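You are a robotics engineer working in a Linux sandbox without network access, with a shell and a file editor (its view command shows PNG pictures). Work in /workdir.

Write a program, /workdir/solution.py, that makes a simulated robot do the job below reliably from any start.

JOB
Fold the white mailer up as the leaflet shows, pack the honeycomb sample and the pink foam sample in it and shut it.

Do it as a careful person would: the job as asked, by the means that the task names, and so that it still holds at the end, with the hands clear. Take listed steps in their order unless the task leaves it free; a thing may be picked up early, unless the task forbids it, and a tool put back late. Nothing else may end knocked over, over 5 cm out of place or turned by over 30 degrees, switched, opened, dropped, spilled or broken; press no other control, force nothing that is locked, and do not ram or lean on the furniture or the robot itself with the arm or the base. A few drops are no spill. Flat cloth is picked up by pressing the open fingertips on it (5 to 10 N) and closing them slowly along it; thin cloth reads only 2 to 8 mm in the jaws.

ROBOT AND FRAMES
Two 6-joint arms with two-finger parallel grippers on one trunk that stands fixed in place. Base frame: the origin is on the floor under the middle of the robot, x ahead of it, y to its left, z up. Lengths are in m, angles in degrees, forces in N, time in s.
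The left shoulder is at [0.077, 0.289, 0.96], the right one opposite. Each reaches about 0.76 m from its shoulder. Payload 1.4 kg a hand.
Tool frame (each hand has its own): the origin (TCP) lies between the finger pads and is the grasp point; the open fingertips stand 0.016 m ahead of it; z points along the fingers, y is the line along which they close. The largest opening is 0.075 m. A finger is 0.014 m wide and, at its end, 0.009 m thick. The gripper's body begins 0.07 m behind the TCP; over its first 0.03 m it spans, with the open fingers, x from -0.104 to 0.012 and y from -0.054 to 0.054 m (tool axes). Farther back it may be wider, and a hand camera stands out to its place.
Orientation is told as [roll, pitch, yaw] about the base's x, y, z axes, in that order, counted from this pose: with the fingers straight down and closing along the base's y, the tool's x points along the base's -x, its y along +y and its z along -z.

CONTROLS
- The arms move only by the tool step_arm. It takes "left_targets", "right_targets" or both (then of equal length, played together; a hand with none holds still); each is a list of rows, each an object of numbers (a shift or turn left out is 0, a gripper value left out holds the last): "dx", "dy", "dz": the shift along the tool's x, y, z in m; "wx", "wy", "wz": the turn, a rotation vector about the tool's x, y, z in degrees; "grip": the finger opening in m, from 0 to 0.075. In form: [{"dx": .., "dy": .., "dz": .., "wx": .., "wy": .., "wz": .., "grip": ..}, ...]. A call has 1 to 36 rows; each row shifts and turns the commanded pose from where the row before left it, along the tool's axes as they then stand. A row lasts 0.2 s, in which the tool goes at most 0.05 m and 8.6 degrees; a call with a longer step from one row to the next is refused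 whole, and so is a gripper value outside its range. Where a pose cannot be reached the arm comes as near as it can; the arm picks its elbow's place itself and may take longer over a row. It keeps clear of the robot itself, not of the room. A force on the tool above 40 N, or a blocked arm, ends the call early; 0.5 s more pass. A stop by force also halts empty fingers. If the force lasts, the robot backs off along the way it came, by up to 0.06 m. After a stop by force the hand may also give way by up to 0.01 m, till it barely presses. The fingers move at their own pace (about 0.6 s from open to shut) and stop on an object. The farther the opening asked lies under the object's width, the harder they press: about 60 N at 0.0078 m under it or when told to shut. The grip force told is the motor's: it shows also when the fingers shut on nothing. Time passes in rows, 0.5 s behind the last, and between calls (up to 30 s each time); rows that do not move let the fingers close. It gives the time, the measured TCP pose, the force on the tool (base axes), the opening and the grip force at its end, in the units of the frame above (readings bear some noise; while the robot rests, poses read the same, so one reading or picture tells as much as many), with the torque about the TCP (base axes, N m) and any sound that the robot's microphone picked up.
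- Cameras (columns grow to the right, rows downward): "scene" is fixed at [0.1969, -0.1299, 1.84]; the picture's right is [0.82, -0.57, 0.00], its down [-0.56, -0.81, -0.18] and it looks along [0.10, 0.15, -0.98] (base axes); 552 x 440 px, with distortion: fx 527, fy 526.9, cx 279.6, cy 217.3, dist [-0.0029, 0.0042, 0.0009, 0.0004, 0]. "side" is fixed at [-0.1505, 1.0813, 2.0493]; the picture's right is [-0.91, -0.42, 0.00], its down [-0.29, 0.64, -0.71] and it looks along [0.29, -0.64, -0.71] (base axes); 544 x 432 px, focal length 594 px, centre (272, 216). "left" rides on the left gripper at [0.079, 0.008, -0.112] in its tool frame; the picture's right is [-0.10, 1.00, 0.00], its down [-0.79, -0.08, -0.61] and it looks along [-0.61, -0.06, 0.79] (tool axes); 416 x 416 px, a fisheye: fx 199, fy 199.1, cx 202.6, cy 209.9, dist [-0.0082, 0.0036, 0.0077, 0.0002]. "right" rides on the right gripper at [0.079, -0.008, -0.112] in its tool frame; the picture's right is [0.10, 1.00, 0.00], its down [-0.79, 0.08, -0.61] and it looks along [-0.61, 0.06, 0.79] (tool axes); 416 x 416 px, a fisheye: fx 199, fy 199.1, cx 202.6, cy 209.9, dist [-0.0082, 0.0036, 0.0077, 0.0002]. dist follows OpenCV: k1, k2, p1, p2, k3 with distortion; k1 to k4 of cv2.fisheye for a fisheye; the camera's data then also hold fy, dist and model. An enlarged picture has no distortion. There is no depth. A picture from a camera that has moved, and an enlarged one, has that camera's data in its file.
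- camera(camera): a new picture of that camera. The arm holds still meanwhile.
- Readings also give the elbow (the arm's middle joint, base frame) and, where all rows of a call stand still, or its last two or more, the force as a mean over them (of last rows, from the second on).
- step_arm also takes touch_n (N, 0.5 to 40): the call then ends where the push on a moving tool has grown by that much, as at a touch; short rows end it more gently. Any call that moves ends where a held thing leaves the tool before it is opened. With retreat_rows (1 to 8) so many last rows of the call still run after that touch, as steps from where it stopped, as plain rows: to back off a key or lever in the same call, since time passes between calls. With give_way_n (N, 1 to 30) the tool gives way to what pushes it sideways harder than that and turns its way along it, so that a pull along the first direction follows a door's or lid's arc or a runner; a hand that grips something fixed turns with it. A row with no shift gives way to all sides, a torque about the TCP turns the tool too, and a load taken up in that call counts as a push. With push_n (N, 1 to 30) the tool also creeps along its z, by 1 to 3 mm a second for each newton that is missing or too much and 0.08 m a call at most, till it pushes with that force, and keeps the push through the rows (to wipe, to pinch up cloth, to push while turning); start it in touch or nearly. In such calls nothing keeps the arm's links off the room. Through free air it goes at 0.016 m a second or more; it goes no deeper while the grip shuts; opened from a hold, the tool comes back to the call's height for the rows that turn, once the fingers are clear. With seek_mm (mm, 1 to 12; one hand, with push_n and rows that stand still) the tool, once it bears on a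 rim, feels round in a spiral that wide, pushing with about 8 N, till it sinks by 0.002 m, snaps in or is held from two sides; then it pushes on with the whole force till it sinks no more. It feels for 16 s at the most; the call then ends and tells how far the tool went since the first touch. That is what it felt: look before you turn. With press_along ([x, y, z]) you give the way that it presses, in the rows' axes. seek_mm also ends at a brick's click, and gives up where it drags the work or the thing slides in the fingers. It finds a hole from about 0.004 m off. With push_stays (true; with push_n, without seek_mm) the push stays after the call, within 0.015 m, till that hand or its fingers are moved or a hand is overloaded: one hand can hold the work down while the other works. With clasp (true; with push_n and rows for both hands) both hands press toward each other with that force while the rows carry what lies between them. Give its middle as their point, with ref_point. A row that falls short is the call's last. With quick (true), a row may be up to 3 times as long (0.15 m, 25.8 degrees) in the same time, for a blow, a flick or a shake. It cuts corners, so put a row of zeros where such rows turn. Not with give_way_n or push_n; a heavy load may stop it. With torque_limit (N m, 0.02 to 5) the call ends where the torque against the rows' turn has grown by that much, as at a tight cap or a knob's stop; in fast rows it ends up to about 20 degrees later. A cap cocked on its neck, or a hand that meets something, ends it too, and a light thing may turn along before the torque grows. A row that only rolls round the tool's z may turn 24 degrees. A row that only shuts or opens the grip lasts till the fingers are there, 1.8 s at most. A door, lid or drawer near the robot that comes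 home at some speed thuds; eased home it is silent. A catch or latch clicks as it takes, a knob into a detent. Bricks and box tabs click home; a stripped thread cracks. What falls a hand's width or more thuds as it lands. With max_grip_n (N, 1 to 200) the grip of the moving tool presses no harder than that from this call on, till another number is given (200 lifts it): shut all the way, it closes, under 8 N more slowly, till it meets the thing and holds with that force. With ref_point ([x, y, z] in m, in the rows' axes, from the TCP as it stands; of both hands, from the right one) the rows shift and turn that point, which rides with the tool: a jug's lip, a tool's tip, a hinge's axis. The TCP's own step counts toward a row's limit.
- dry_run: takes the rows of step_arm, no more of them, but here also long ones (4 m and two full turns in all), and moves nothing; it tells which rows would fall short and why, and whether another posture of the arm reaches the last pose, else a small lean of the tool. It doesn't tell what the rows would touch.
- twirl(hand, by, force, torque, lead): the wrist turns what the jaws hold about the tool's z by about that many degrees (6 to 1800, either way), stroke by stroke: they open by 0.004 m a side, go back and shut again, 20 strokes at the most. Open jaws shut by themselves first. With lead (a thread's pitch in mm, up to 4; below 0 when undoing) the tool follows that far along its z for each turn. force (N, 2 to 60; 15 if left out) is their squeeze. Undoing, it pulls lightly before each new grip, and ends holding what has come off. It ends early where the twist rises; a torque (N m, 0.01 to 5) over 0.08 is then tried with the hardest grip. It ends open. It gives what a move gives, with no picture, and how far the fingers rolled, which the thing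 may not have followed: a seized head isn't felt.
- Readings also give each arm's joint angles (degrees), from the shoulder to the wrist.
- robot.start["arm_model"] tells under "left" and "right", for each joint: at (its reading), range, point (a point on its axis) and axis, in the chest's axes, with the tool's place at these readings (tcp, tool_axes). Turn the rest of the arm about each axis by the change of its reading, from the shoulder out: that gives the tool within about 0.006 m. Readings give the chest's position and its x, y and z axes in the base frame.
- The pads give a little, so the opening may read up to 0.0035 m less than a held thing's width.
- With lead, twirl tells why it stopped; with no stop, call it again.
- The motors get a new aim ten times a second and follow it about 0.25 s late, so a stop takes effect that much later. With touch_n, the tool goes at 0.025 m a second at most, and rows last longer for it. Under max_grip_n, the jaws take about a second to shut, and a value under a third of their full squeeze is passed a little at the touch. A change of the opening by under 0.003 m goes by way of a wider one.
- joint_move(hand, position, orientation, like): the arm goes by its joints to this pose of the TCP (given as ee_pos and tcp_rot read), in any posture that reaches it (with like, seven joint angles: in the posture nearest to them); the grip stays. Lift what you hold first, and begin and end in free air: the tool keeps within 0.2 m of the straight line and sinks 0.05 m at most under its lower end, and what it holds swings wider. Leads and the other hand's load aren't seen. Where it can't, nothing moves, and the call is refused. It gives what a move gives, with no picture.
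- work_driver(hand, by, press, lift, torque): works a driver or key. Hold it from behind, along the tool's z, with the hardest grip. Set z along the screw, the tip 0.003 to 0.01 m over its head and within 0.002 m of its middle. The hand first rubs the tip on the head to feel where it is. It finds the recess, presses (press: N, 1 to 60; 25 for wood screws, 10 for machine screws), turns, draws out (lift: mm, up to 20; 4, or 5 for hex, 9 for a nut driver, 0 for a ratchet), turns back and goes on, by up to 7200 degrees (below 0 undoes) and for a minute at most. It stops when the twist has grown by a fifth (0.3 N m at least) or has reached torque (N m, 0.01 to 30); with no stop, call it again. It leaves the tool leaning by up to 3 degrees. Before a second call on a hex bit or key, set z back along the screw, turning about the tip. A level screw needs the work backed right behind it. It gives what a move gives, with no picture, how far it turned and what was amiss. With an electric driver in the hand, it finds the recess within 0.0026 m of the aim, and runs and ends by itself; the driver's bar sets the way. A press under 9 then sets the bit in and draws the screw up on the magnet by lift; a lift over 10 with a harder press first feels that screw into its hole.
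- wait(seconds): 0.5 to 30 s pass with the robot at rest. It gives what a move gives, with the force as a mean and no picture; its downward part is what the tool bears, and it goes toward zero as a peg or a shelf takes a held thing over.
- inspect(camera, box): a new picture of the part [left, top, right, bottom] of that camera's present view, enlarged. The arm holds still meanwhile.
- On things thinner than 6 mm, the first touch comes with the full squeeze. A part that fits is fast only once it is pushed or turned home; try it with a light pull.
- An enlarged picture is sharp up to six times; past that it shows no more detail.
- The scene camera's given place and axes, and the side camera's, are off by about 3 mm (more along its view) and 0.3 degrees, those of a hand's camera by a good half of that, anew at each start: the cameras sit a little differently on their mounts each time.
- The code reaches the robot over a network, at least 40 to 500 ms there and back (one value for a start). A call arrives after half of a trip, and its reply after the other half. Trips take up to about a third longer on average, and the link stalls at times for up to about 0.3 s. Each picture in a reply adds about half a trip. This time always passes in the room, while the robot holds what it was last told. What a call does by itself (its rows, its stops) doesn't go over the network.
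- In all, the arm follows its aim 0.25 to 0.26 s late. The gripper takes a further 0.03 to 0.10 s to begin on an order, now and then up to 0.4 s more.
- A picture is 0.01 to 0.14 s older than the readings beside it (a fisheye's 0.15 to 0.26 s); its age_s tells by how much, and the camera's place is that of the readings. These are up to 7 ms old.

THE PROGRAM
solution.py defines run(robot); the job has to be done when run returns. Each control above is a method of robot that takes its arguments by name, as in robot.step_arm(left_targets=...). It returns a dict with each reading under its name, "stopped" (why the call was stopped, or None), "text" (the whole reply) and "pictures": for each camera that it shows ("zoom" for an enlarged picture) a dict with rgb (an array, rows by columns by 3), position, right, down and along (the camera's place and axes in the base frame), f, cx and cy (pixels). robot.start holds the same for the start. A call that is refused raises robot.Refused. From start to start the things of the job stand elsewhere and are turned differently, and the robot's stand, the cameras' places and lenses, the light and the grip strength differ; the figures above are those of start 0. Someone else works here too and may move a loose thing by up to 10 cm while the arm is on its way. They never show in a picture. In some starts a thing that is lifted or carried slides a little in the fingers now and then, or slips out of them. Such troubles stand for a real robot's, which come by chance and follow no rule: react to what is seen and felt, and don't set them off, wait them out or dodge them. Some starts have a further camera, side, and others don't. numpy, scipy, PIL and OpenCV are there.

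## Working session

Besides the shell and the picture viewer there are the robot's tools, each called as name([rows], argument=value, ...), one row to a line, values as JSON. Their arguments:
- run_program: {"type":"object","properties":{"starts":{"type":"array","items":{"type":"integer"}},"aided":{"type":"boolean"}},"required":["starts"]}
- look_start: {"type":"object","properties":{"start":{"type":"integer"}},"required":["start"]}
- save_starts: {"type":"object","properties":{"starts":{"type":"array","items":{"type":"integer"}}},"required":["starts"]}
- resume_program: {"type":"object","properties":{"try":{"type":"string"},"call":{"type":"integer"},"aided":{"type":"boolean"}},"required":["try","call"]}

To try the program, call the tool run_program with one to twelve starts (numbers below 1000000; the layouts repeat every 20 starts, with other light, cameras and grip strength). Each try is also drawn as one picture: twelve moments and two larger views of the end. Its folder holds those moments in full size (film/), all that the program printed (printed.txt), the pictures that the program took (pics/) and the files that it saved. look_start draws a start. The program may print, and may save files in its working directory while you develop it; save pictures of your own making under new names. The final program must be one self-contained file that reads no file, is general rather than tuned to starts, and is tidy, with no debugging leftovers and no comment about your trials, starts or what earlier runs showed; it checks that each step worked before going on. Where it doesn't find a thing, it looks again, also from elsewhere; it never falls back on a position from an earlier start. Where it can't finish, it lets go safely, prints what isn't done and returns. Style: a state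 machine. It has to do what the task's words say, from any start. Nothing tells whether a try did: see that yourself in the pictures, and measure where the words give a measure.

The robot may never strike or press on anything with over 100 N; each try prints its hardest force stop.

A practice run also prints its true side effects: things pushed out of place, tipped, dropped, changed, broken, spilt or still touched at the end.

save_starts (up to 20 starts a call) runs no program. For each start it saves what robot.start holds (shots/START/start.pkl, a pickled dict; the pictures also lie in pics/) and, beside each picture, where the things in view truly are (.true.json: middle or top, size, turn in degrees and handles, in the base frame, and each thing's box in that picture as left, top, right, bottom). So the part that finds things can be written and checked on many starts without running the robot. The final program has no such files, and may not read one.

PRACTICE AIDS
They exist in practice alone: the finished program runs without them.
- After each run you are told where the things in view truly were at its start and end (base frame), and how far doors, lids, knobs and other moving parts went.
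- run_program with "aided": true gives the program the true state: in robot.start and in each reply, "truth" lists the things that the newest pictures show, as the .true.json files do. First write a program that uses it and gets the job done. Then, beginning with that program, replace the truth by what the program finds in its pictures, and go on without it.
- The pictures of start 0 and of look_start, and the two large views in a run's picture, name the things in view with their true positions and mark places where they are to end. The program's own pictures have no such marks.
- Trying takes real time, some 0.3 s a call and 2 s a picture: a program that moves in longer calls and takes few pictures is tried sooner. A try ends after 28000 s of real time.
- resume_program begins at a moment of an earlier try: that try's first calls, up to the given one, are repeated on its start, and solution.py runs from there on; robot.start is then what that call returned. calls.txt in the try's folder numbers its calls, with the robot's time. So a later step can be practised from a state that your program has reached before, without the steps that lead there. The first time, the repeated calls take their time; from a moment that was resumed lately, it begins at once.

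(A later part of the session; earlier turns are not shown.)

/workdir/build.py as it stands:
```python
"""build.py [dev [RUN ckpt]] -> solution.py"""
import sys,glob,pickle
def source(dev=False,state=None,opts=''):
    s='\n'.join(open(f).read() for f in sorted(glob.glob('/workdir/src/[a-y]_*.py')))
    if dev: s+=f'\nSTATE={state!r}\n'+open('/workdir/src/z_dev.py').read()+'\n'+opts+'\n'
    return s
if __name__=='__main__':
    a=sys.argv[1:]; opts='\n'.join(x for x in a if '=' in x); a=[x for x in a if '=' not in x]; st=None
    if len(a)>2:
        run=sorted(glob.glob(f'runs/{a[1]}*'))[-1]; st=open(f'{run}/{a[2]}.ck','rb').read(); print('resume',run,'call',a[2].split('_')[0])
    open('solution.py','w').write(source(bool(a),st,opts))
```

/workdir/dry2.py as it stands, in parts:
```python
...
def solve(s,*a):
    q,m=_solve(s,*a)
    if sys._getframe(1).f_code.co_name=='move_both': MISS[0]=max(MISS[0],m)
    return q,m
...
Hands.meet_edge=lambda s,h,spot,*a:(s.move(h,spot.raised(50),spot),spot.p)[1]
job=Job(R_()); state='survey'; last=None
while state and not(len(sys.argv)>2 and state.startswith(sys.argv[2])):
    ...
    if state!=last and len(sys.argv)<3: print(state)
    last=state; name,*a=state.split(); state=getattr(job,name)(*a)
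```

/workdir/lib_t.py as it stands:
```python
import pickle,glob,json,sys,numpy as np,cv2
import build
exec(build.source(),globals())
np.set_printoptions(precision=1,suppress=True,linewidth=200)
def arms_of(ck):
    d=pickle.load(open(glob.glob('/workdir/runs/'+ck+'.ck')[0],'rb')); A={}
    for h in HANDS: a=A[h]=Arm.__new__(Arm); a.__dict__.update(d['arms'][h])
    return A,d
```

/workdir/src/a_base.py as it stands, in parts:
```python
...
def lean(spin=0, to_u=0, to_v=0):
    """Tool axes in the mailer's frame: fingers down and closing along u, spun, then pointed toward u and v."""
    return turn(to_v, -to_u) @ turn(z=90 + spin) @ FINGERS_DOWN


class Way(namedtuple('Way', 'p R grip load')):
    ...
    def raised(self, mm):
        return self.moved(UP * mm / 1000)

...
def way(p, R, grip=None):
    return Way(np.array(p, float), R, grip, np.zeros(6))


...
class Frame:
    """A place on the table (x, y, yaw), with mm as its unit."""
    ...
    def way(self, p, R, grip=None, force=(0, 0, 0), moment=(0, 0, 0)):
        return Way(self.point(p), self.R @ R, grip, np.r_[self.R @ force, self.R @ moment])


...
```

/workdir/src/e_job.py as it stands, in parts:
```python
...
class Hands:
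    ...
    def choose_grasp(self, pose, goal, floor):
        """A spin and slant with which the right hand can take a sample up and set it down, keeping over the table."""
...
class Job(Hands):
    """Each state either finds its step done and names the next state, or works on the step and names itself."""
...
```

View /workdir/v/a.png

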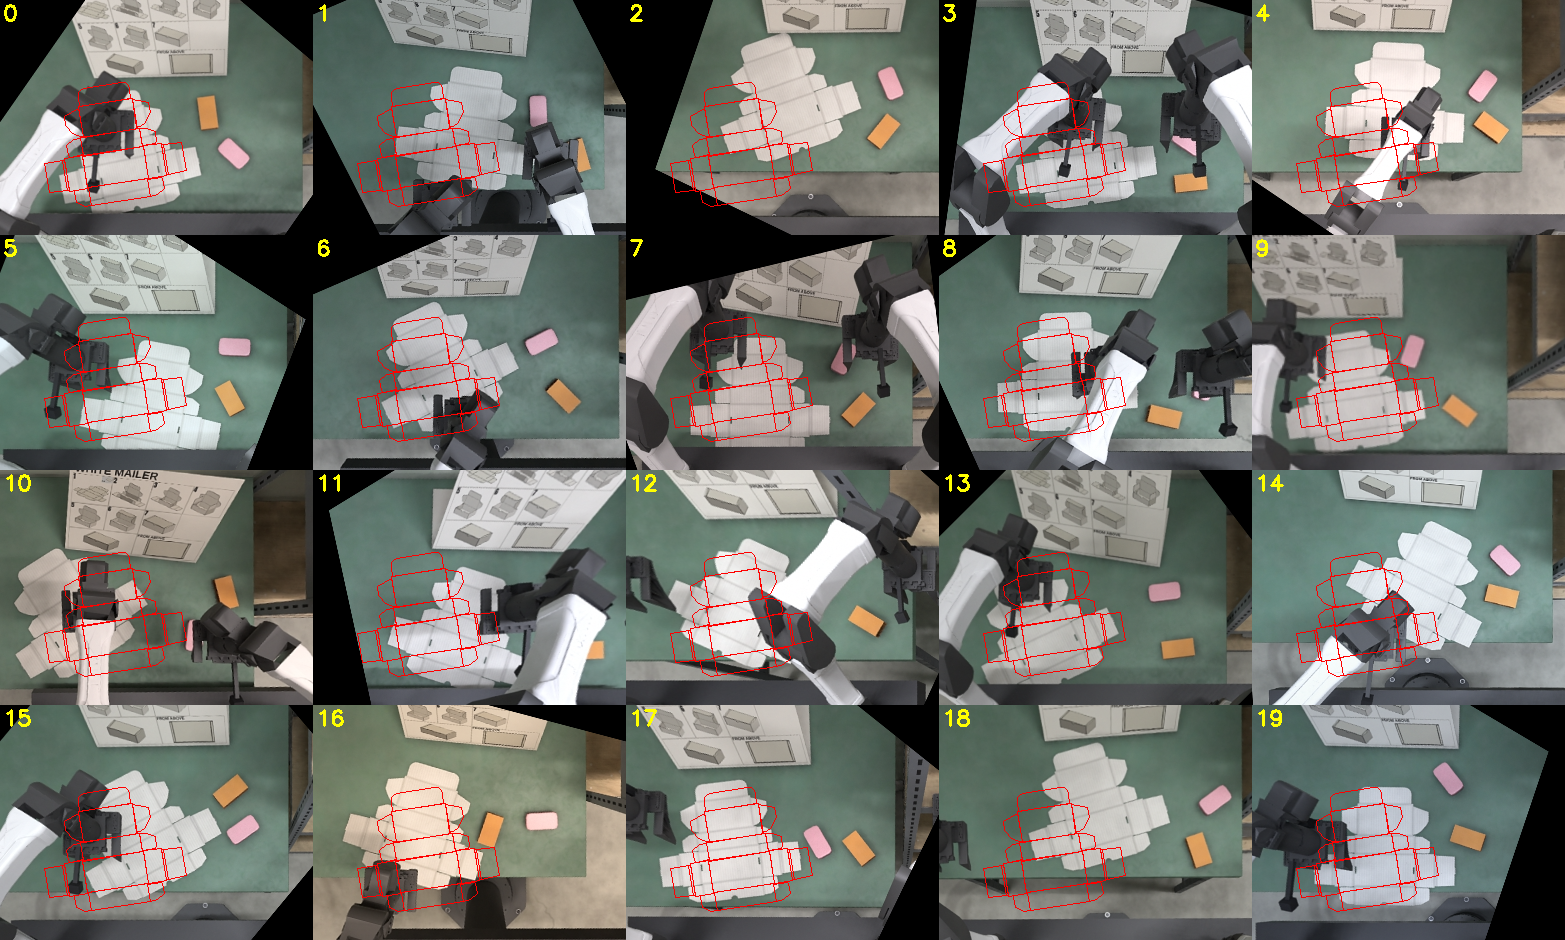

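```bash
cd /workdir; cat > t3.py <<'E'
from lib_t import *
for ck in('062_start2/105_lift_back','062_start10/131_lift_back','062_start5/*9_lift_back','062_start19/89_lift_back'):
    try: A,d=arms_of(ck)
    except Exception: print(glob.glob('runs/'+ck.split('/')[0]+'/*lift*')); continue
    a=A['left']; print(ck,np.degrees(a.errors[:6]))
    for x,yaw in((.345,-81),(.355,-81),(.365,-81),(.355,-76),(.365,-76)):
        F=Frame((x,.18,yaw)); out=[]
        for sp,lv in((0,0),(0,5),(0,10)):
            w=F.way((-113,209,0),lean(sp,0,lv)); q,m=a.solve(w.p,w.R); w=w.raised(50); q2,m2=a.solve(w.p,w.R); out.append(f'{np.degrees(q[2]):.0f} {np.degrees(q[3]):.0f} m{m*1e3:.0f}/{m2*1e3:.0f}')
        print('  ',x,yaw,out)
E
python t3.py; sed -i "s/^job=Job(R_()); state='survey'; last=None/job=Job(R_()); state='survey'; last=None; XW=os.environ.get('XW')/; s/^    last=state; name/    if XW and state.startswith('calibrate'): job.place_for_walls[0]=float(XW)\n    last=state; name/" dry2.py; XW=0.285 python dry2.py 7 fold_ears | cut -c1-220
```

```text
['runs/062_start2/103_lift_back.ck']
['runs/062_start10/154_lift_back.ck', 'runs/062_start10/129_lift_back.ck']
['runs/062_start5/125_lift_back.ck', 'runs/062_start5/100_lift_back.ck']
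062_start19/89_lift_back [ 0.7  0.3 -0.2  1.  -0.6 -1.6]
   0.345 -81 ['42 65 m0/0', '58 52 m0/0', '70 42 m0/0']
   0.355 -81 ['31 71 m0/0', '52 56 m0/0', '65 44 m0/0']
   0.365 -81 ['15 79 m41/10', '44 59 m0/0', '59 47 m0/0']
   0.355 -76 ['44 64 m0/0', '59 52 m0/0', '71 41 m0/0']
   0.365 -76 ['34 69 m0/0', '53 55 m0/0', '66 44 m0/0']
  tip_blank 1140 /14  l.body/tuck=-1@13 l.body/lid=1@12 l.body/left_wing=1@12  
  tip_blank 1142 /12  l.body/tuck=-1@0  
  fold_front 1163 /8  l.CMDshank/slab=5@7  
  fold_front 1168 /6  l.body/front=2@5 l.cam/front=4@4  
  fold_front 1169 /10  l.body/front=4@0  
  fold_front 1171 /12  l.body/front=2@10 l.cam/front=0@11 l.cam/left_front_ear=7@11  
  let_go 922 /2  l.body/front=3@0 l.cam/front=0@0 l.cam/left_front_ear=7@0  
  fold_back 1193 /30  l.CMDf/slab=2@29  
```

```bash
cd /workdir; for s in 2 10 5 19; do echo S$s; sed -n '/===== .* place_blank/,/===== .* calibrate fine/p' runs/062_start$s/log.txt | cut -c1-170 | grep -v "home\|=====" | awk '/drag/{n++; if(n%4==2||n%4==3)print; next}1' | head -16; done; sed -n '/===== 37 make_room/,/===== 60/p' runs/062_start10/log.txt | cut -c1-200
```

```text
S2
47 drag l[-139 -19 2] e[-4 -4 -2] r1 f9 g0.0/41 r[135 -18 3] e[0 -3 -1] r1 f9 g0.0/46  | [-0. -0.] -0.0
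48 drag l[-334 -28 1] e[-9 5 -3] r3 f10 g0.0/41 r[-59 -78 4] e[-1 -3 0] r2 f10 g0.0/46  | [-158.7 -30.3] -9.0
54 LOOK [397.4 153.7 -81.1] 
58 drag l[-135 -1 1] e[0 -1 -3] r0 f9 g0.0/40 r[136 -3 4] e[0 -3 0] r1 f9 g0.0/45  | [0. -0.] -0.0
59 drag l[-171 -13 1] e[-7 1 -3] r2 f10 g0.0/40 r[104 -18 4] e[-2 -4 0] r1 f10 g0.0/46  | [-25.1 -10. ] -0.5
65 LOOK [383.6 177.  -81.6] 
S10
62 drag l[-135 16 2] e[0 1 -2] r0 f9 g0.0/36 r[134 12 2] e[-1 -3 -2] r1 f9 g0.0/43  | [-0. 0.1] 0.1
63 drag l[-15 7 2] e[11 -3 -2] r2 f10 g0.0/37 r[218 -98 2] e[-4 -2 -2] r1 f10 g0.0/42  | [72.1 -50.1] -14.4
69 LOOK [337.  200.8 -72.5] 
73 drag l[-135 17 2] e[0 1 -2] r0 f9 g0.0/38 r[134 13 3] e[-1 -3 -1] r1 f9 g0.0/42  | [-0. -0.] -0.0
74 drag l[-108 38 2] e[2 3 -2] r1 f10 g0.0/37 r[154 -8 2] e[-3 -3 -2] r1 f10 g0.0/42  | [14.7 -3.6] -4.9
80 LOOK [338.1 185.6 -77.4] 
84 drag l[-135 17 2] e[0 1 -2] r0 f9 g0.0/37 r[134 11 3] e[-1 -4 -1] r1 f9 g0.0/42  | [0. -0.1] -0.0
85 drag l[-124 35 2] e[3 8 -2] r2 f10 g0.0/37 r[142 4 2] e[0 -6 -2] r1 f10 g0.0/42  | [5.5 1.6] -2.3
91 LOOK [340.8 180.2 -79.7] 
S5
44 drag l[-134 39 2] e[1 -1 -2] r0 f9 g0.2/37 r[134 38 3] e[-1 -1 -2] r1 f9 g0.1/37  | [0. 0.2] -0.0
45 drag l[-273 55 2] e[-12 -2 -2] r3 f10 g0.2/37 r[-7 141 4] e[-3 0 0] r1 f10 g0.1/37  | [-107.4 55.3] 15.8
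51 LOOK [307.4 168.3 -83.4] 
55 drag l[-135 23 1] e[0 -1 -3] r1 f9 g0.2/36 r[134 20 3] e[-1 -4 -1] r1 f9 g0.1/36  | [0. 0.] 0.0
56 drag l[-157 28 1] e[-11 1 -3] r2 f10 g0.2/36 r[118 42 5] e[-5 4 1] r1 f10 g0.1/37  | [-12.5 11.2] 3.2
62 LOOK [317.2 182.  -80.2] 
S19
44 drag l[-134 24 1] e[1 1 -3] r0 f9 g0.2/42 r[136 19 3] e[1 -4 -1] r1 f9 g0.0/39  | [0. 0.] 0.0
45 drag l[-205 10 1] e[-8 0 -3] r2 f10 g0.2/42 r[73 53 4] e[4 -5 0] r2 f10 g0.0/39  | [-51.9 10. ] 8.7
51 LOOK [323.2 172.2 -82.8] 
===== 37 make_room foam t=76
38 find_sample r[352 -303 210] e[0 0 0] r0 f0 g74.6/0  | [-0.1 0. ] -0.0
   search [0.32, -0.072, -8.333] 0.64 pink [-2.1  1.9  1.1] 0.748 0
   search [0.319, -0.069, -7.778] 0.63 pink [-1.  -1.4  0.5] 0.748 0
41 carry r[295 -207 114] e[0 2 -1] r0 f0 g74.6/0  | [0. 0.] 0.0
42 carry r[294 -209 50] e[0 0 0] r0 f0 g74.6/0  | [0. 0.] 0.0
   search [0.317, -0.07, -7.0] 0.7 pink [ 1.2 -0.7 -0.2] 0.748 0
44 carry r[290 -210 30] e[0 0 -1] r0 f0 g74.6/0  | [0. 0.] 0.0
45 carry r[290 -211 5] e[0 0 0] r0 f0 g74.6/0  | [0. 0.] 0.0
47 carry r[290 -209 41] e[0 2 0] r0 f0 g53.0/13  | [0. 0.] 0.0
48 carry r[307 -231 39] e[-1 0 -1] r0 f0 g53.0/14  | [0. 0.] 0.0
49 carry r[323 -251 39] e[-2 1 -1] r0 f0 g53.0/13  | [-0. 0.] -0.0
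51 carry r[325 -251 5] e[0 0 0] r0 f0 g53.0/14  | [-0. 0.] -0.0
53 carry r[326 -251 38] e[1 1 -2] r0 f0 g63.1/0  | [-0. 0.] -0.0
===== 55 make_room foam t=113
56 find_sample r[353 -302 213] e[2 1 3] r1 f0 g75.2/0  | [-0.1 0. ] -0.0
   search [0.305, -0.119, -2.778] 0.68 pink [-2.3  0.2  2.5] 0.748 0
   search [0.306, -0.118, 1.111] 0.59 pink [-2.9 -0.9 -1.3] 0.748 0
===== 60 place_blank t=121
```

```bash
cd /workdir; sed -n '/===== 366 pack/,/===== 445/p;/===== 567 shut/,$p' runs/062_start10/log.txt | sed -E 's/ (LBE|RBE|LFE|RFE|LO|RO|LT|RT|LI|RI)=[0-9-]+//g' | cut -c1-200
```

```text
===== 366 pack honeycomb t=830
367 hold_front l[-83 -60 93] e[0 0 -1] r0 f0 g31.8/0 ba=87 fr=85 | [0. -0.1] -0.1
368 hold_front l[-50 -54 32] e[0 1 1] r0 f0 g31.8/0 ba=87 fr=85 | [-0. 0.1] 0.0
369 hold_front l[-49 -42 35] e[1 10 3] r2 f0 g2.6/55 ba=87 fr=86 | [2.9 10.6] -0.5
370 hold_front l[-50 -46 34] e[0 5 2] r1 f1 g2.6/55 ba=87 fr=87 | [-0.4 5.7] -0.0
373 hold_front l[-51 -48 31] e[-1 3 -1] r1 f9 g2.6/55 ba=87 fr=89 | [0.2 4.4] 0.4
374 home r[231 -8 130] e[1 2 0] r0 f0 g0.0/40 ba=87 fr=89 | [0.2 4.2] 0.3
378 LOOK [384.2 100.2 -84.7] fr=89 ba=87
379 let_go l[-51 -56 32] e[0 0 0] r0 f0 g30.2/0 ba=87 fr=89 | [0. 0.] 0.0
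380 let_go l[-83 -54 95] e[1 1 1] r0 f0 g30.2/0 ba=87 fr=89 | [0.1 0.1] 0.0
381 home l[-231 -8 131] e[-1 2 1] r0 f0 g0.1/38 ba=87 fr=89 | [-0. 0.2] 0.0
385 LOOK [384.4 100.2 -84.7] fr=89 ba=87
386 find_sample r[257 -139 210] e[-1 0 0] r0 f0 g74.9/0 ba=87 fr=89 | [0.1 -0.1] 0.0
   search [0.451, -0.173, 13.889] 0.53 hone [-0.6  0.5 -0.4] 0.749 0
   search [0.451, -0.173, 13.889] 0.54 hone [-0.6 -0.1 -0.4] 0.749 0
389 carry r[279 40 115] e[1 -1 0] r0 f0 g74.9/0 ba=87 fr=89 | [0. 0.] 0.0
390 carry r[278 39 48] e[0 -1 -1] r0 f0 g74.9/0 ba=87 fr=89 | [0. 0.] 0.0
   search [0.45, -0.173, 13.889] 0.57 hone [ 0.1  0.6 -0.4] 0.749 0
392 carry r[279 38 26] e[0 -2 -4] r1 f0 g74.9/0 ba=87 fr=89 | [0. 0.] 0.0
395 carry r[278 41 6] e[-1 1 1] r0 f0 g74.9/0 ba=87 fr=89 | [0. 0.] 0.0
398 carry r[279 41 40] e[0 2 0] r1 f0 g53.1/15 ba=87 fr=89 | [0. 0.] 0.0
399 carry r[178 -35 89] e[-2 0 -1] r0 f0 g53.1/14 ba=87 fr=89 | [0. 0.] 0.0
400 carry r[-1 -8 82] e[-1 1 0] r0 f0 g53.1/14 ba=87 fr=89 | [-0. -0.1] 0.0
401 carry r[-11 6 23] e[-11 1 14] r2 f0 g53.1/14 ba=86 fr=89 | [-9.6 7.6] -0.2
405 carry r[-1 -7 81] e[-1 2 -1] r0 f0 g63.1/0 ba=86 fr=89 | [-6.6 0.1] -0.6
   search [0.383, 0.111, -84.671] 0.49 hone [ -0.7   2.1 180.1] 0.752 0
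407 pack r[171 -38 111] e[1 2 1] r0 f0 g63.1/0 ba=86 fr=89 | [-6.6 -0. ] -0.6
408 home r[229 -9 129] e[-1 1 -1] r0 f0 g0.0/39 ba=86 fr=89 | [-6.6 -0. ] -0.6
412 LOOK [383.7 106.8 -85.3] fr=89 ba=86
===== 414 pack foam t=921
415 find_sample r[264 -132 212] e[-2 4 2] r1 f0 g74.3/0 ba=86 fr=89 | [-0. 0.1] 0.0
   search [0.301, -0.122, -1.111] 0.61 pink [-0.1  0.8  0.6] 0.748 0
   search [0.301, -0.12, -0.556] 0.6 pink [-0.1 -1.5  0. ] 0.748 0
418 carry r[221 -103 111] e[-1 -1 -4] r1 f0 g74.3/0 ba=86 fr=89 | [0. 0.] 0.0
419 carry r[221 -102 50] e[0 0 0] r0 f0 g74.3/0 ba=86 fr=89 | [0. 0.] 0.0
   search [0.3, -0.122, -1.778] 0.7 pink [0.5 0.8 1.2] 0.748 0
421 carry r[222 -104 29] e[1 -2 -1] r0 f0 g74.3/0 ba=86 fr=89 | [0. 0.] 0.0
424 carry r[220 -100 6] e[-1 2 1] r0 f0 g74.3/0 ba=86 fr=89 | [0. 0.] 0.0
428 carry r[222 -102 41] e[0 1 0] r0 f0 g53.3/16 ba=86 fr=89 | [0. 0.] 0.0
429 carry r[179 -34 91] e[0 1 0] r0 f0 g53.3/16 ba=86 fr=89 | [0. 0.] 0.0
430 carry r[-2 -9 81] e[-2 0 -1] r0 f0 g53.3/16 ba=86 fr=89 | [-0.4 1.2] 0.7
432 carry r[-2 2 29] e[-2 -3 1] r1 f0 g53.3/16 ba=86 fr=89 | [-0.1 1.3] 0.8
436 carry r[0 -8 81] e[0 1 -1] r0 f0 g63.2/0 ba=86 fr=89 | [-0. 1.4] 0.8
   search [0.389, 0.11, -84.627] 0.64 pink [ -0.1   1.9 180.1] 0.769 0
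438 pack r[171 -39 108] e[1 1 -2] r0 f0 g63.2/0 ba=86 fr=89 | [-0. 1.4] 0.8
439 home r[229 -10 129] e[-1 0 -1] r0 f0 g0.0/42 ba=86 fr=89 | [-0. 1.4] 0.8
443 LOOK [385.1 106.9 -84.5] fr=89 ba=86
===== 445 fold_tuck t=979
===== 567 shut_lid t=1249
568 shut_lid r[48 79 14] e[-2 2 2] r1 f0 g0.1/38 ba=82 fr=91 LW=95 tu=54 RW=97 | [0.1 -0. ] -0.1
571 shut_lid r[51 63 7] e[1 0 -3] r0 f0 g0.1/38 ba=82 fr=91 LW=95 tu=54 RW=97 | [-0.1 -2. ] -1.2
573 shut_lid r[53 64 1] e[3 1 -4] r1 f10 g0.1/38 ba=82 fr=91 LW=95 tu=54 RW=97 | [-0.1 -2. ] -1.2
577 LOOK [407.5 129.5 -86.8] fr=91 ba=82 tu=54 LW=95 RW=97
578 shut_lid l[46 70 184] e[1 -1 -6] r1 f1 g40.1/0 ba=82 fr=91 LW=95 tu=66 RW=97 | [-0.8 0. ] 0.0
580 follow l[45 66 181] e[0 1 -1] r0 f1 g40.1/0 ba=82 fr=91 LW=95 tu=73 RW=97 | [-0.8 0. ] 0.0
581 follow l[45 50 172] e[0 -1 -1] r0 f2 g40.1/0 ba=84 fr=91 li=6 LW=95 tu=82 RW=97 | [-0.9 -0.3] 0.2
582 follow l[45 33 160] e[0 -3 -3] r1 f3 g40.1/0 ba=89 fr=91 li=8 LW=95 tu=94 RW=97 | [-0.8 -0.1] 0.1
583 follow l[45 17 149] e[0 -4 -3] r1 f4 g39.8/0 ba=91 fr=91 li=15 LW=95 tu=101 RW=97 | [-0.8 0. ] 0.1
584 follow l[45 7 140] e[0 -4 -4] r1 f5 g40.0/0 ba=91 fr=91 li=23 LW=95 tu=104 RW=97 | [-0.8 -0.1] 0.1
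585 follow l[45 8 140] e[0 6 3] r1 f4 g40.0/0 ba=91 fr=91 li=23 LW=95 tu=107 RW=97 | [-0.8 0.1] 0.0
586 follow l[45 7 139] e[0 6 3] r1 f4 g40.0/0 ba=91 fr=91 li=23 LW=95 tu=108 RW=97 | [-0.8 -0. ] 0.1
587 follow l[45 6 138] e[0 5 2] r1 f4 g40.0/0 ba=91 fr=91 li=24 LW=95 tu=108 RW=97 | [-0.8 -0. ] 0.1
588 follow l[45 -1 132] e[0 6 3] r1 f4 g40.0/0 ba=91 fr=91 li=30 LW=95 tu=108 RW=97 | [-0.9 0. ] 0.1
589 follow l[45 -2 131] e[0 5 2] r1 f4 g40.0/0 ba=91 fr=91 li=30 LW=95 tu=108 RW=97 | [-0.9 -0.1] 0.1
590 follow l[45 -9 116] e[0 4 -1] r1 f4 g40.0/1 ba=91 fr=91 li=37 LW=95 tu=107 RW=97 | [-1.6 6. ] 1.1
591 follow l[44 -10 109] e[-1 5 2] r1 f4 g40.0/0 ba=91 fr=91 li=42 LW=95 tu=112 RW=97 | [-1.6 6.2] 0.9
592 follow l[45 -12 103] e[0 7 5] r2 f3 g40.1/1 ba=91 fr=91 li=45 LW=95 tu=113 RW=97 | [-1.6 6.2] 0.9
593 follow l[45 -13 102] e[0 7 4] r2 f3 g40.5/1 ba=91 fr=91 li=45 LW=95 tu=113 RW=97 | [-1.6 6.3] 0.9
594 follow l[45 -13 102] e[0 6 4] r2 f3 g40.5/1 ba=91 fr=91 li=46 LW=95 tu=113 RW=97 | [-1.6 6.2] 0.9
595 follow l[45 -14 101] e[0 5 3] r1 f3 g40.3/3 ba=91 fr=91 li=46 LW=95 tu=112 RW=97 | [-1.5 6.3] 0.9
596 follow l[46 -19 96] e[1 5 7] r1 f2 g40.8/3 ba=91 fr=91 li=52 LW=95 tu=108 RW=97 | [-1.5 6.2] 0.9
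597 follow l[46 -21 93] e[1 3 4] r1 f3 g40.4/3 ba=91 fr=91 li=54 LW=95 tu=106 RW=97 | [-1.5 6.2] 0.9
598 follow l[46 -24 88] e[1 3 8] r1 f3 g40.6/2 ba=91 fr=91 li=58 LW=95 tu=102 RW=97 | [-1.5 6.2] 0.9
599 follow l[46 -24 88] e[1 3 8] r1 f4 g40.5/3 ba=91 fr=91 li=58 LW=95 tu=102 RW=97 | [-1.5 6.2] 0.9
600 follow l[46 -24 88] e[1 3 8] r1 f6 g40.5/3 ba=91 fr=91 li=58 LW=95 tu=102 RW=97 | [-1.5 6.2] 0.9
601 follow l[46 -24 87] e[1 4 8] r1 f7 g40.6/3 ba=91 fr=91 li=58 LW=95 tu=102 RW=97 | [-1.5 6.2] 0.9
602 shut_lid l[46 -22 89] e[1 12 12] r3 f3 g40.5/3 ba=91 fr=90 li=58 LW=95 tu=101 RW=97 | [-1.5 6.2] 0.9
603 shut_lid l[46 -38 71] e[1 7 2] r1 f3 g60.4/1 ba=91 fr=90 li=71 LW=95 tu=71 RW=97 | [-2.1 2.1] 0.1
604 shut_lid l[46 -41 61] e[1 6 0] r1 f4 g60.4/1 ba=91 fr=90 li=80 LW=95 tu=67 RW=97 | [-2.2 2. ] 0.1
605 shut_lid l[46 -42 56] e[1 6 3] r1 f5 g60.4/1 ba=91 fr=90 li=84 LW=95 tu=60 RW=97 | [-2. 2.2] -0.1
606 shut_lid l[45 -42 54] e[0 6 4] r2 f8 g60.4/1 ba=91 fr=90 li=85 LW=95 tu=53 RW=97 | [-2. 2.3] -0.1
607 shut_lid l[45 -42 53] e[0 5 5] r2 f12 g60.7/2 ba=91 fr=90 li=85 LW=95 tu=51 RW=97 | [-2. 2.1] -0.0
608 shut_lid l[46 -39 58] e[1 -4 5] r1 f12 g32.8/3 ba=91 fr=91 li=86 LW=95 tu=50 RW=96 | [-2.6 5.7] 1.2
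609 waited ba=91 fr=91 li=86 LW=95 tu=49 RW=96 | [-2.6 5.8] 1.3
610 shut_lid l[45 -46 55] e[0 -3 4] r1 f12 g50.1/1 ba=91 fr=91 li=86 LW=95 tu=45 RW=96 | [-2.6 5.9] 1.3
611 shut_lid l[45 -43 113] e[0 0 0] r1 f0 g49.7/0 ba=91 fr=91 li=53 LW=95 tu=59 RW=96 | [-1.8 5.7] 1.2
612 shut_lid r[158 92 71] e[-1 1 1] r0 f0 g0.1/38 ba=91 fr=91 li=53 LW=95 tu=59 RW=96 | [-1.8 5.3] 0.9
613 home l[-231 -10 130] e[-1 0 0] r0 f0 g0.2/42 r[231 -9 129] e[1 1 -1] r0 f0 g0.1/38 ba=91 fr=91 li=53 LW=95 tu=59 RW=96 | [-16.9 8. ] -4.4
617 LOOK [414.5 146.8 -91.3] fr=91 ba=91 li=53 tu=59 LW=95 RW=96
===== 619 shut_lid t=1354
620 hold_front l[-84 -50 95] e[-1 1 1] r0 f0 g31.8/0 ba=91 fr=91 li=55 LW=95 tu=59 RW=96 | [13. -1.8] 2.1
621 hold_front l[-57 -46 61] e[-7 6 29] r2 f0 g31.4/0 ba=91 fr=91 li=76 LW=95 tu=59 RW=96 | [34.2 10.5] 3.2
622 hold_front l[-49 -33 60] e[1 18 28] r4 f0 g0.1/43 ba=91 fr=91 li=78 LW=95 tu=59 RW=96 | [45.2 16.7] 1.8
TROUBLE the front wall is not in the jaws
```

```bash
cd /workdir; cat old/e_close.py | head -70; ls runs | tr '\n' ' ' | tail -c 400
```

```text
def tuckpush(b,h,S,la,t,Ml=0,Mt=0,gap=0,r=29,g=40):
    A=S|{'lid':la,'tuck':t}; P=lambda A:on('tuck',A,45,209.9+r,-1.4); n=-frame('tuck',A)[0][:,2]; s=SIDE[h]; a=I(la,[0,25,50],[12,14,28])
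    R=O(s*90,-s*8,a); J=np.array([(P(A|{k:A[k]+1})-P(A))[1:] for k in('lid','tuck')])*.0573
    return b.X(P(A)+n*gap+np.array([0,cosd(a),sind(a)])*(g/2+I(la,[0,15],[4,0])),R,g,np.r_[0,np.linalg.solve(J,[Ml,Mt])])
def lidpress(b,h,S,la,g,f=0,gap=0,a=18):
    s=SIDE[h]; return b.X(on('lid',S|{'lid':la},45,180,-1.4-gap)-np.array([0,cosd(a),sind(a)])*g/2,O(s*90,-s*8,a),g,(0,0,-f))
def run(robot):
    b=Bot(robot); h='left'; o='right'; S={'front':91,'back':87,'wingL':94,'wingR':94}|{k+s:90 for k in('fear','bear','outer','top','inner') for s in'LR'}; b.truebox(); b.ang=S|{'tuck':61}
    stop=lambda z,v=0,f=0:b.X((45,63+v,z+5),O(0,-50,-3),0,(0,0,-f))
    b.go(right=[b.X((160,85,70),O(0,-45,5),0),stop(20,14),stop(8,14)],v=.03,w=8); b.settle(o); b.go(right=[stop(5,0)],v=.005); b.settle(o); b.go(right=[stop(0,0,3),stop(0,0,10)],v=.004); b.st('stop',o)
    K=[(0,61,0,.02),(3,75,.06,.06),(7,90,.14,.1),(12,100,.28,.13),(19,103,.32,.15),(26,103,.2,.15),(33,103,.14,.16),(41,110,.12,.17),(48,116,.12,.18),(54,116,.13,.18),(60,113,.15,.17),(66,108,.2,.15)]
    def F(i): S['back']=I(i,[0,3],[85,91]); return tuckpush(b,h,S,*K[i])
    A=lambda i:S|{'lid':K[i][0],'tuck':K[i][1]}
    b.go(left=[b.X((-170,0,215),O(-60,20,15)),tuckpush(b,h,S,0,61,gap=35),tuckpush(b,h,S,0,61,gap=10)],v=.03,w=8); b.settle(h); b.st('above',h)
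    x=track(b,h,F,range(12),A,cap=8,tol=.006,v=.005); b.save('in')
    for la,g,f in((71,40,3),(75,60,3),(82,60,4),(88,60,5),(91,60,8),(92,60,12)): b.ang=S|{'lid':la,'tuck':I(la,[70,90],[103,90])}; b.go(left=[lidpress(b,h,S,la,g,f)],v=.004); b.st(la,h)
    b.wait(10); b.zoom('side',b.P(0,0,70),.17); b.go(left=[lidpress(b,h,S,90,60,0,2)],v=.005); b.st('rest',h); b.go(left=[lidpress(b,h,S,90,60,0,60)],v=.005); b.st('rest',h)
    b.go(right=[stop(0,0,3),stop(4,5),stop(20,14),b.X((160,85,70),O(0,-45,5))]); b.go(left=[home(b,h)],right=[home(b,o)],v=.03,w=8)
    b.wait(20); b.st('later'); b.zoom('scene',b.P(0,0,70),.17); b.save('shut')
tart19 035_start19 036_start19 037_start19 038_start19 039_start19 040_start19 041_start19 042_start19 043_start19 044_start19 045_start19 046_start19 047_start19 048_start19 049_start19 050_start19 051_start19 052_start19 053_start19 054_start19 055_start19 056_start19 057_start19 058_start19 059_start19 060_start19 061_start17 061_start19 061_start8 062_start10 062_start19 062_start2 062_start5 
```

```bash
cd /workdir; cat runs/060_start19/log.txt | sed -E 's/ (fear|bear|outer|top|inner)[LR]=[0-9-]+//g' | cut -c1-190 | head -48; grep -n "def track" -A14 lib4.py
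```

```text
355 stop r[47.2 59.7  0.7] r[-1 -1  0] F[-0.  -0.1  9.2] Fr12 g0.0/38 front=91 back=83 wingL=96 tuck=61 wingR=89 | box [-0.4 -2.5] -1.5 
357 above l[ 46.1  64.6 188.8] r[0 0 0] F[ 0.1  0.1 -1.2] Fr5 g40.0/0 front=91 back=83 wingL=96 tuck=64 wingR=89 | box [-0.7 -2.4] -1.5 
358 0 l[ 45.8  63.2 182. ] r[0 0 0] F[ 0.3 -0.3  0.6] Fr3 g40.0/0 front=91 back=83 wingL=96 tuck=72 wingR=89 | box [-0.7 -2.4] -1.5 
359 1 l[ 46.9  49.  169.9] r[0 0 0] F[ 0.4 -0.2  1.7] Fr5 g40.0/0 front=91 back=84 lid=5 wingL=96 tuck=90 wingR=89 | box [-1.  -2.5] -1.9 
360 2 l[ 46.3  31.5 160.4] r[-1  0  0] F[ 0.5 -0.7  3.1] Fr6 g40.0/0 front=91 back=89 lid=7 wingL=96 tuck=97 wingR=89 | box [-0.9 -2.6] -1.9 
361 3 l[ 45.4  16.3 150.3] r[-1  0  0] F[ 0.6 -0.8  4.3] Fr6 g40.0/0 front=91 back=91 lid=13 wingL=96 tuck=102 wingR=89 | box [-1.  -2.6] -1.8 
362 4 l[ 45.3   9.6 141.6] r[-1  0  0] F[ 0.6 -1.2  4.6] Fr6 g40.0/0 front=91 back=91 lid=19 wingL=96 tuck=109 wingR=89 | box [-1.  -2.6] -1.8 
363 5 l[ 44.7   9.4 140.6] r[1 0 0] F[ 0.1 -2.1  4.7] Fr5 g40.0/0 front=91 back=91 lid=20 wingL=96 tuck=112 wingR=89 | box [-1.  -2.5] -1.9 
364 5 l[ 45.    8.9 139.3] r[2 0 0] F[ 0.2 -1.1  4.3] Fr4 g40.0/0 front=91 back=91 lid=20 wingL=96 tuck=114 wingR=89 | box [-1.  -2.4] -1.9 
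365 5 l[ 44.6   6.9 137.9] r[1 0 1] F[ 0.2 -0.6  4.2] Fr4 g40.0/0 front=91 back=91 lid=19 wingL=96 tuck=114 wingR=89 | box [-1.  -2.5] -1.9 
366 6 l[ 43.5  -1.5 129.5] r[1 0 0] F[-0.  -1.1  3. ] Fr4 g40.0/0 front=91 back=91 lid=22 wingL=96 tuck=115 wingR=89 | box [-1.4 -2.3] -1.9 
367 7 l[ 43.5  -3.7 122.6] r[2 0 0] F[-0.4 -1.2  3.3] Fr4 g40.1/0 front=91 back=91 lid=26 wingL=96 tuck=121 wingR=89 | box [-1.4 -2.4] -1.9 
368 7 l[ 43.6  -4.  121.8] r[2 0 0] F[-0.5 -0.3  3.4] Fr3 g40.1/0 front=91 back=91 lid=26 wingL=96 tuck=122 wingR=89 | box [-1.4 -2.4] -1.9 
369 7 l[ 44.1  -4.8 121.3] r[2 0 0] F[-0.7  0.2  4.1] Fr4 g40.0/1 front=91 back=91 lid=26 wingL=96 tuck=122 wingR=89 | box [-1.4 -2.3] -1.9 
370 7 l[ 44.4  -6.3 120.6] r[2 0 0] F[-0.8  0.5  4.5] Fr5 g40.6/3 front=91 back=91 lid=27 wingL=96 tuck=121 wingR=89 | box [-1.4 -2.4] -1.9 
371 8 l[ 44.5 -10.7 111.5] r[1 0 0] F[-1.1 -0.6  4.8] Fr4 g38.0/4 front=91 back=91 lid=34 wingL=96 tuck=124 wingR=89 | box [-0.9 -2.3] -1.6 
372 8 l[ 45.1 -11.7 110.6] r[1 0 0] F[-1.  -0.2  5. ] Fr4 g37.7/4 front=91 back=91 lid=35 wingL=96 tuck=124 wingR=89 | box [-0.5 -2.5] -1.9 
373 9 l[ 46.2 -16.9  98.9] r[1 0 0] F[-0.9 -0.5  4.7] Fr6 g43.0/2 front=91 back=91 lid=43 wingL=96 tuck=121 wingR=89 | box [ 0.6 -1.6] -1.9 
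374 10 l[ 46.1 -23.3  88.9] r[0 0 0] F[-0.9 -1.2  5.3] Fr4 g38.4/4 front=91 back=91 lid=55 wingL=96 tuck=119 wingR=89 | box [ 1.3 -1.9] -1.7 
375 11 l[ 46.4 -27.7  78.9] r[0 0 0] F[-0.5 -0.   4.1] Fr5 g38.8/4 front=91 back=91 lid=65 wingL=96 tuck=114 wingR=89 | box [ 1.5 -1.7] -0.7 
CKPT in 375
376 71 l[ 46.2 -29.   78.4] r[1 0 0] F[0.  1.1 2.5] Fr3 g38.9/4 front=90 back=91 lid=68 wingL=96 tuck=108 wingR=89 | box [ 2.1 -1.8] -0.9 
377 75 l[ 48.2 -33.4  76.1] r[ 3 -1  0] F[-0.2  1.5  4.3] Fr5 g59.9/1 front=82 back=91 lid=65 wingL=96 tuck=98 wingR=89 | box [ 2.  -0.7] -0.9 
378 82 l[ 44.7 -41.7  61. ] r[2 0 0] F[0.  1.2 4.8] Fr5 g60.0/1 front=82 back=91 lid=80 wingL=96 tuck=95 wingR=89 | box [-0.8 -3.6] -0.8 
379 88 l[ 41.9 -45.5  49.8] r[1 1 0] F[0.  1.4 4.1] Fr4 g60.0/1 front=82 back=91 lid=91 wingL=96 tuck=88 wingR=89 | box [-3.5 -6.1] -0.9 
380 91 l[ 41.9 -46.1  48.9] r[1 1 0] F[-0.1  0.5  8.7] Fr9 g60.0/1 front=82 back=91 lid=91 wingL=96 tuck=88 wingR=89 | box [-3.5 -6.1] -0.9 
381 92 l[ 41.3 -46.5  47.6] r[1 1 0] F[-0.1  0.3 13.2] Fr14 g60.0/1 front=82 back=91 lid=91 wingL=96 tuck=88 wingR=89 | box [-3.5 -6.1] -0.9 
384 rest l[ 42.3 -47.   52.2] r[1 1 0] F[-0.5 -0.5  2.8] Fr2 g60.0/0 front=82 back=91 lid=91 wingL=96 tuck=88 wingR=89 | box [-3.6 -7.1] -0.9 
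385 rest l[ 42.4 -46.3 110.7] r[1 1 0] F[-0.6  0.   1.6] Fr2 g60.0/0 front=82 back=91 lid=91 wingL=96 tuck=88 wingR=89 | box [-3.5 -7. ] -1.0 
388 later front=82 back=91 lid=91 wingL=96 tuck=88 wingR=89 | box [-3.4 -6.9] -1.1 
CKPT shut 389
377:def track(b,h,fn,T,ang,up=None,cap=6,tol=.004,gain=.6,extra=None,**kw):
378-    a=b.A[h]; x=np.zeros(3) if extra is None else extra
379-    for t in T:
380-        b.ang=ang(t)
381-        for it in range(4):
382-            if up and LIVE: up()
383-            p,R,g,f=fn(t); F=f[:3]+x; F*=min(1,cap/(np.linalg.norm(F)+1e-9)); x=F-f[:3]
384-            b.go(**{h:[(p,R,g,np.r_[F,f[3:]])]},**kw); b.st(t,h); e=p-a.tip()[0]
385-            _,Rq,J,_=a.K.fk(a.q,True); Jv=J[:3]+np.cross(J[3:].T,Rq@TIP).T; x=x+gain*np.linalg.solve(Jv/KP@Jv.T+np.eye(3)*.001,e)
386-            if np.linalg.norm(e)<tol or not LIVE: break
387-    return x
```

```bash
cd /workdir; cat > t4.py <<'E'
from lib_t import *
A,d=arms_of('062_start10/364_pack_honeycomb')
j=Job.__new__(Job); j.__dict__.update(d['job']); j.arms=A
print(j.table_end, j.choose_grasp(np.array([.451,-.173,13.9]),np.array([.389,.1,-84.7]),2.8), j.choose_grasp(np.array([.301,-.122,-1]),np.array([.389,.1,-84.7]),20.8))
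E
python t4.py; cat geo.py; ls runs/062_start10/pics | sed -n '/^4[3-9]/p' | grep png | tr '\n' ' '
```

```text
import numpy as np, pickle
from scipy.spatial import cKDTree
def boxpts(x0,x1,y0,y1,z0,z1,s=8):
    g=[np.linspace(a,b,max(2,int((b-a)/s)+1)) for a,b in((x0,x1),(y0,y1),(z0,z1))]
    P=np.stack(np.meshgrid(*g),-1).reshape(-1,3); return P[((P==[x0,y0,z0])|(P==[x1,y1,z1])).any(1)]
def handpts(g):
    """mm, origin at fingertip, tool axes -> dict of parts"""
    F=[]
    for z in np.arange(0,-87,-4.3):
        t=-z/86; x0=-7-53*t**1.25; x1=7+5*t; th=9+13*t
        for x in np.linspace(x0,x1,int((x1-x0)/5)+2): F+=[(x,g/2,z),(x,g/2+th,z),(x,g/2+th/2,z)]
    F=np.array(F); w=max(46,g/2+17)
    a=np.linspace(0,2*np.pi,16,endpoint=False)
    cyl=np.array([(-45+32*np.cos(t),32*np.sin(t),z) for t in a for z in range(-116,-190,-12)])
    F=np.vstack([F,F*[1,-1,1]])
    return {'f':F[F[:,2]>-12],'shank':F[F[:,2]<-12],'body':np.vstack([boxpts(-104 if g>30 else -96,12,-w,w,-116,-86),cyl]),'cam':np.vstack([np.array([79,0,-128])+22*sph(),boxpts(0,66,-6,6,-134,-122)])}
def sph(n=40):
    i=np.arange(n)+.5; z=1-2*i/n; a=i*2.39996; return np.c_[np.sqrt(1-z*z)*np.cos(a),np.sqrt(1-z*z)*np.sin(a),z]
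S=sph()
def armpts(K,q,g):
    p,R,J,pts=K.fk(q,True); tip=p+R@[0,0,.016]; d={k:v/1000@R.T+tip for k,v in handpts(g*1000).items()}
    ax4=J[3:,3]; ax5=J[3:,4]
    cs=[(pts[3]+ax4*t,.035) for t in(-.02,.02)]+[(pts[4]-ax5*t,.035) for t in(0,.04)]+[((pts[3]+pts[4])/2,.035)]
    d['wrist']=np.vstack([c+r*S for c,r in cs]); d['fore']=np.vstack([pts[2]+(pts[3]-pts[2])*t+.04*S for t in np.linspace(0,.9,8)])
    return d
def polydist(P,poly):
    A=np.array(poly,float); B=np.roll(A,-1,0); E=B-A; D=P[:,None,:2]-A
    t=np.clip((D*E).sum(-1)/(E*E).sum(-1),0,1); d=np.linalg.norm(D-t[...,None]*E,axis=-1).min(1)
    c=E[:,0]*D[...,1]-E[:,1]*D[...,0]; d[(c>=-20).all(1)|(c<=20).all(1)]=0
    return np.hypot(d,P[:,2])-1.4
def clear(G,parts,c,Rb,ang):
    out={}
    for k,P in parts.items():
        out[k,'table']=(P[:,2].min()-.74)*1000
        out[k,'slab']=np.maximum(P[:,0]-.169,P[:,2]-.845).min()*1000
        if k=='fore': continue
        Q=(P-c)@Rb*1000
        for n,(_,_,_,poly) in G['PANELS'].items():
            R,t=G['frame'](n,ang); L=(Q-t)@R; m=np.abs(L[:,2])<40
            if m.any(): out[k,n]=polydist(L[m],poly).min()
    return out
def between(A,B):
    best=(9,None,None)
    for kb,Pb in B.items():
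        T=cKDTree(Pb)
        for ka,Pa in A.items(): best=min(best,(T.query(Pa,distance_upper_bound=.3)[0].min(),ka,kb))
    return round(best[0]*1000),best[1],best[2]
432_left.png 433_right.png 434_zoom.png 436_right.png 437_scene.png 440_right.png 455_right.png 460_left.png 461_right.png 462_zoom.png 466_right.png 467_scene.png 470_right.png 487_right.png 492_left.png 493_right.png 494_zoom.png Traceback (most recent call last):
  File "/workdir/t4.py", line 2, in <module>
    A,d=arms_of('062_start10/364_pack_honeycomb')
        ~~~~~~~^^^^^^^^^^^^^^^^^^^^^^^^^^^^^^^^^^
  File "/workdir/lib_t.py", line 6, in arms_of
    d=pickle.load(open(glob.glob('/workdir/runs/'+ck+'.ck')[0],'rb')); A={}
                       ~~~~~~~~~~~~~~~~~~~~~~~~~~~~~~~~~~~~^^^
IndexError: list index out of range
```

```bash
cd /workdir; ls runs/062_start10/*.ck | xargs -n1 basename | sort -n | tr '\n' ' '; wc -l runs/062_start10/calls.txt; sed -n '1,12p;375,380p' runs/062_start10/calls.txt | cut -c1-150; sed -i "s/364_pack_honeycomb/*pack_honeycomb/" t4.py; python t4.py
```

```text
0_survey.ck 8_calibrate_rough.ck 30_make_room_honeycomb.ck 35_make_room_foam.ck 53_make_room_foam.ck 58_place_blank.ck 69_place_blank.ck 80_place_blank.ck 91_place_blank.ck 129_lift_back.ck 154_lift_back.ck 164_tip_blank.ck 183_fold_front.ck 202_fold_back.ck 231_fold_ears_left.ck 258_fold_ears_right.ck 318_fold_side_left.ck 364_fold_side_right.ck 412_pack_foam.ck 443_fold_tuck.ck 479_fold_tuck.ck 520_fold_wing_right.ck 565_fold_wing_left.ck 617_shut_lid.ck 622_end.ck 622 runs/062_start10/calls.txt
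1 1.0 s joint_move
2 2.0 s joint_move
3 3.5 s step_arm
4 5.8 s step_arm
5 8.7 s step_arm
6 9.1 s camera
7 9.8 s camera
8 10.4 s camera
9 12.5 s joint_move
10 13.6 s joint_move
11 16.3 s step_arm
12 19.6 s step_arm
375 849.8 s wait
376 850.1 s camera
377 850.7 s camera
378 851.4 s inspect
379 854.2 s step_arm
380 856.3 s step_armTraceback (most recent call last):
  File "/workdir/t4.py", line 2, in <module>
    A,d=arms_of('062_start10/*pack_honeycomb')
        ~~~~~~~^^^^^^^^^^^^^^^^^^^^^^^^^^^^^^^
  File "/workdir/lib_t.py", line 6, in arms_of
    d=pickle.load(open(glob.glob('/workdir/runs/'+ck+'.ck')[0],'rb')); A={}
                       ~~~~~~~~~~~~~~~~~~~~~~~~~~~~~~~~~~~~^^^
IndexError: list index out of range
```

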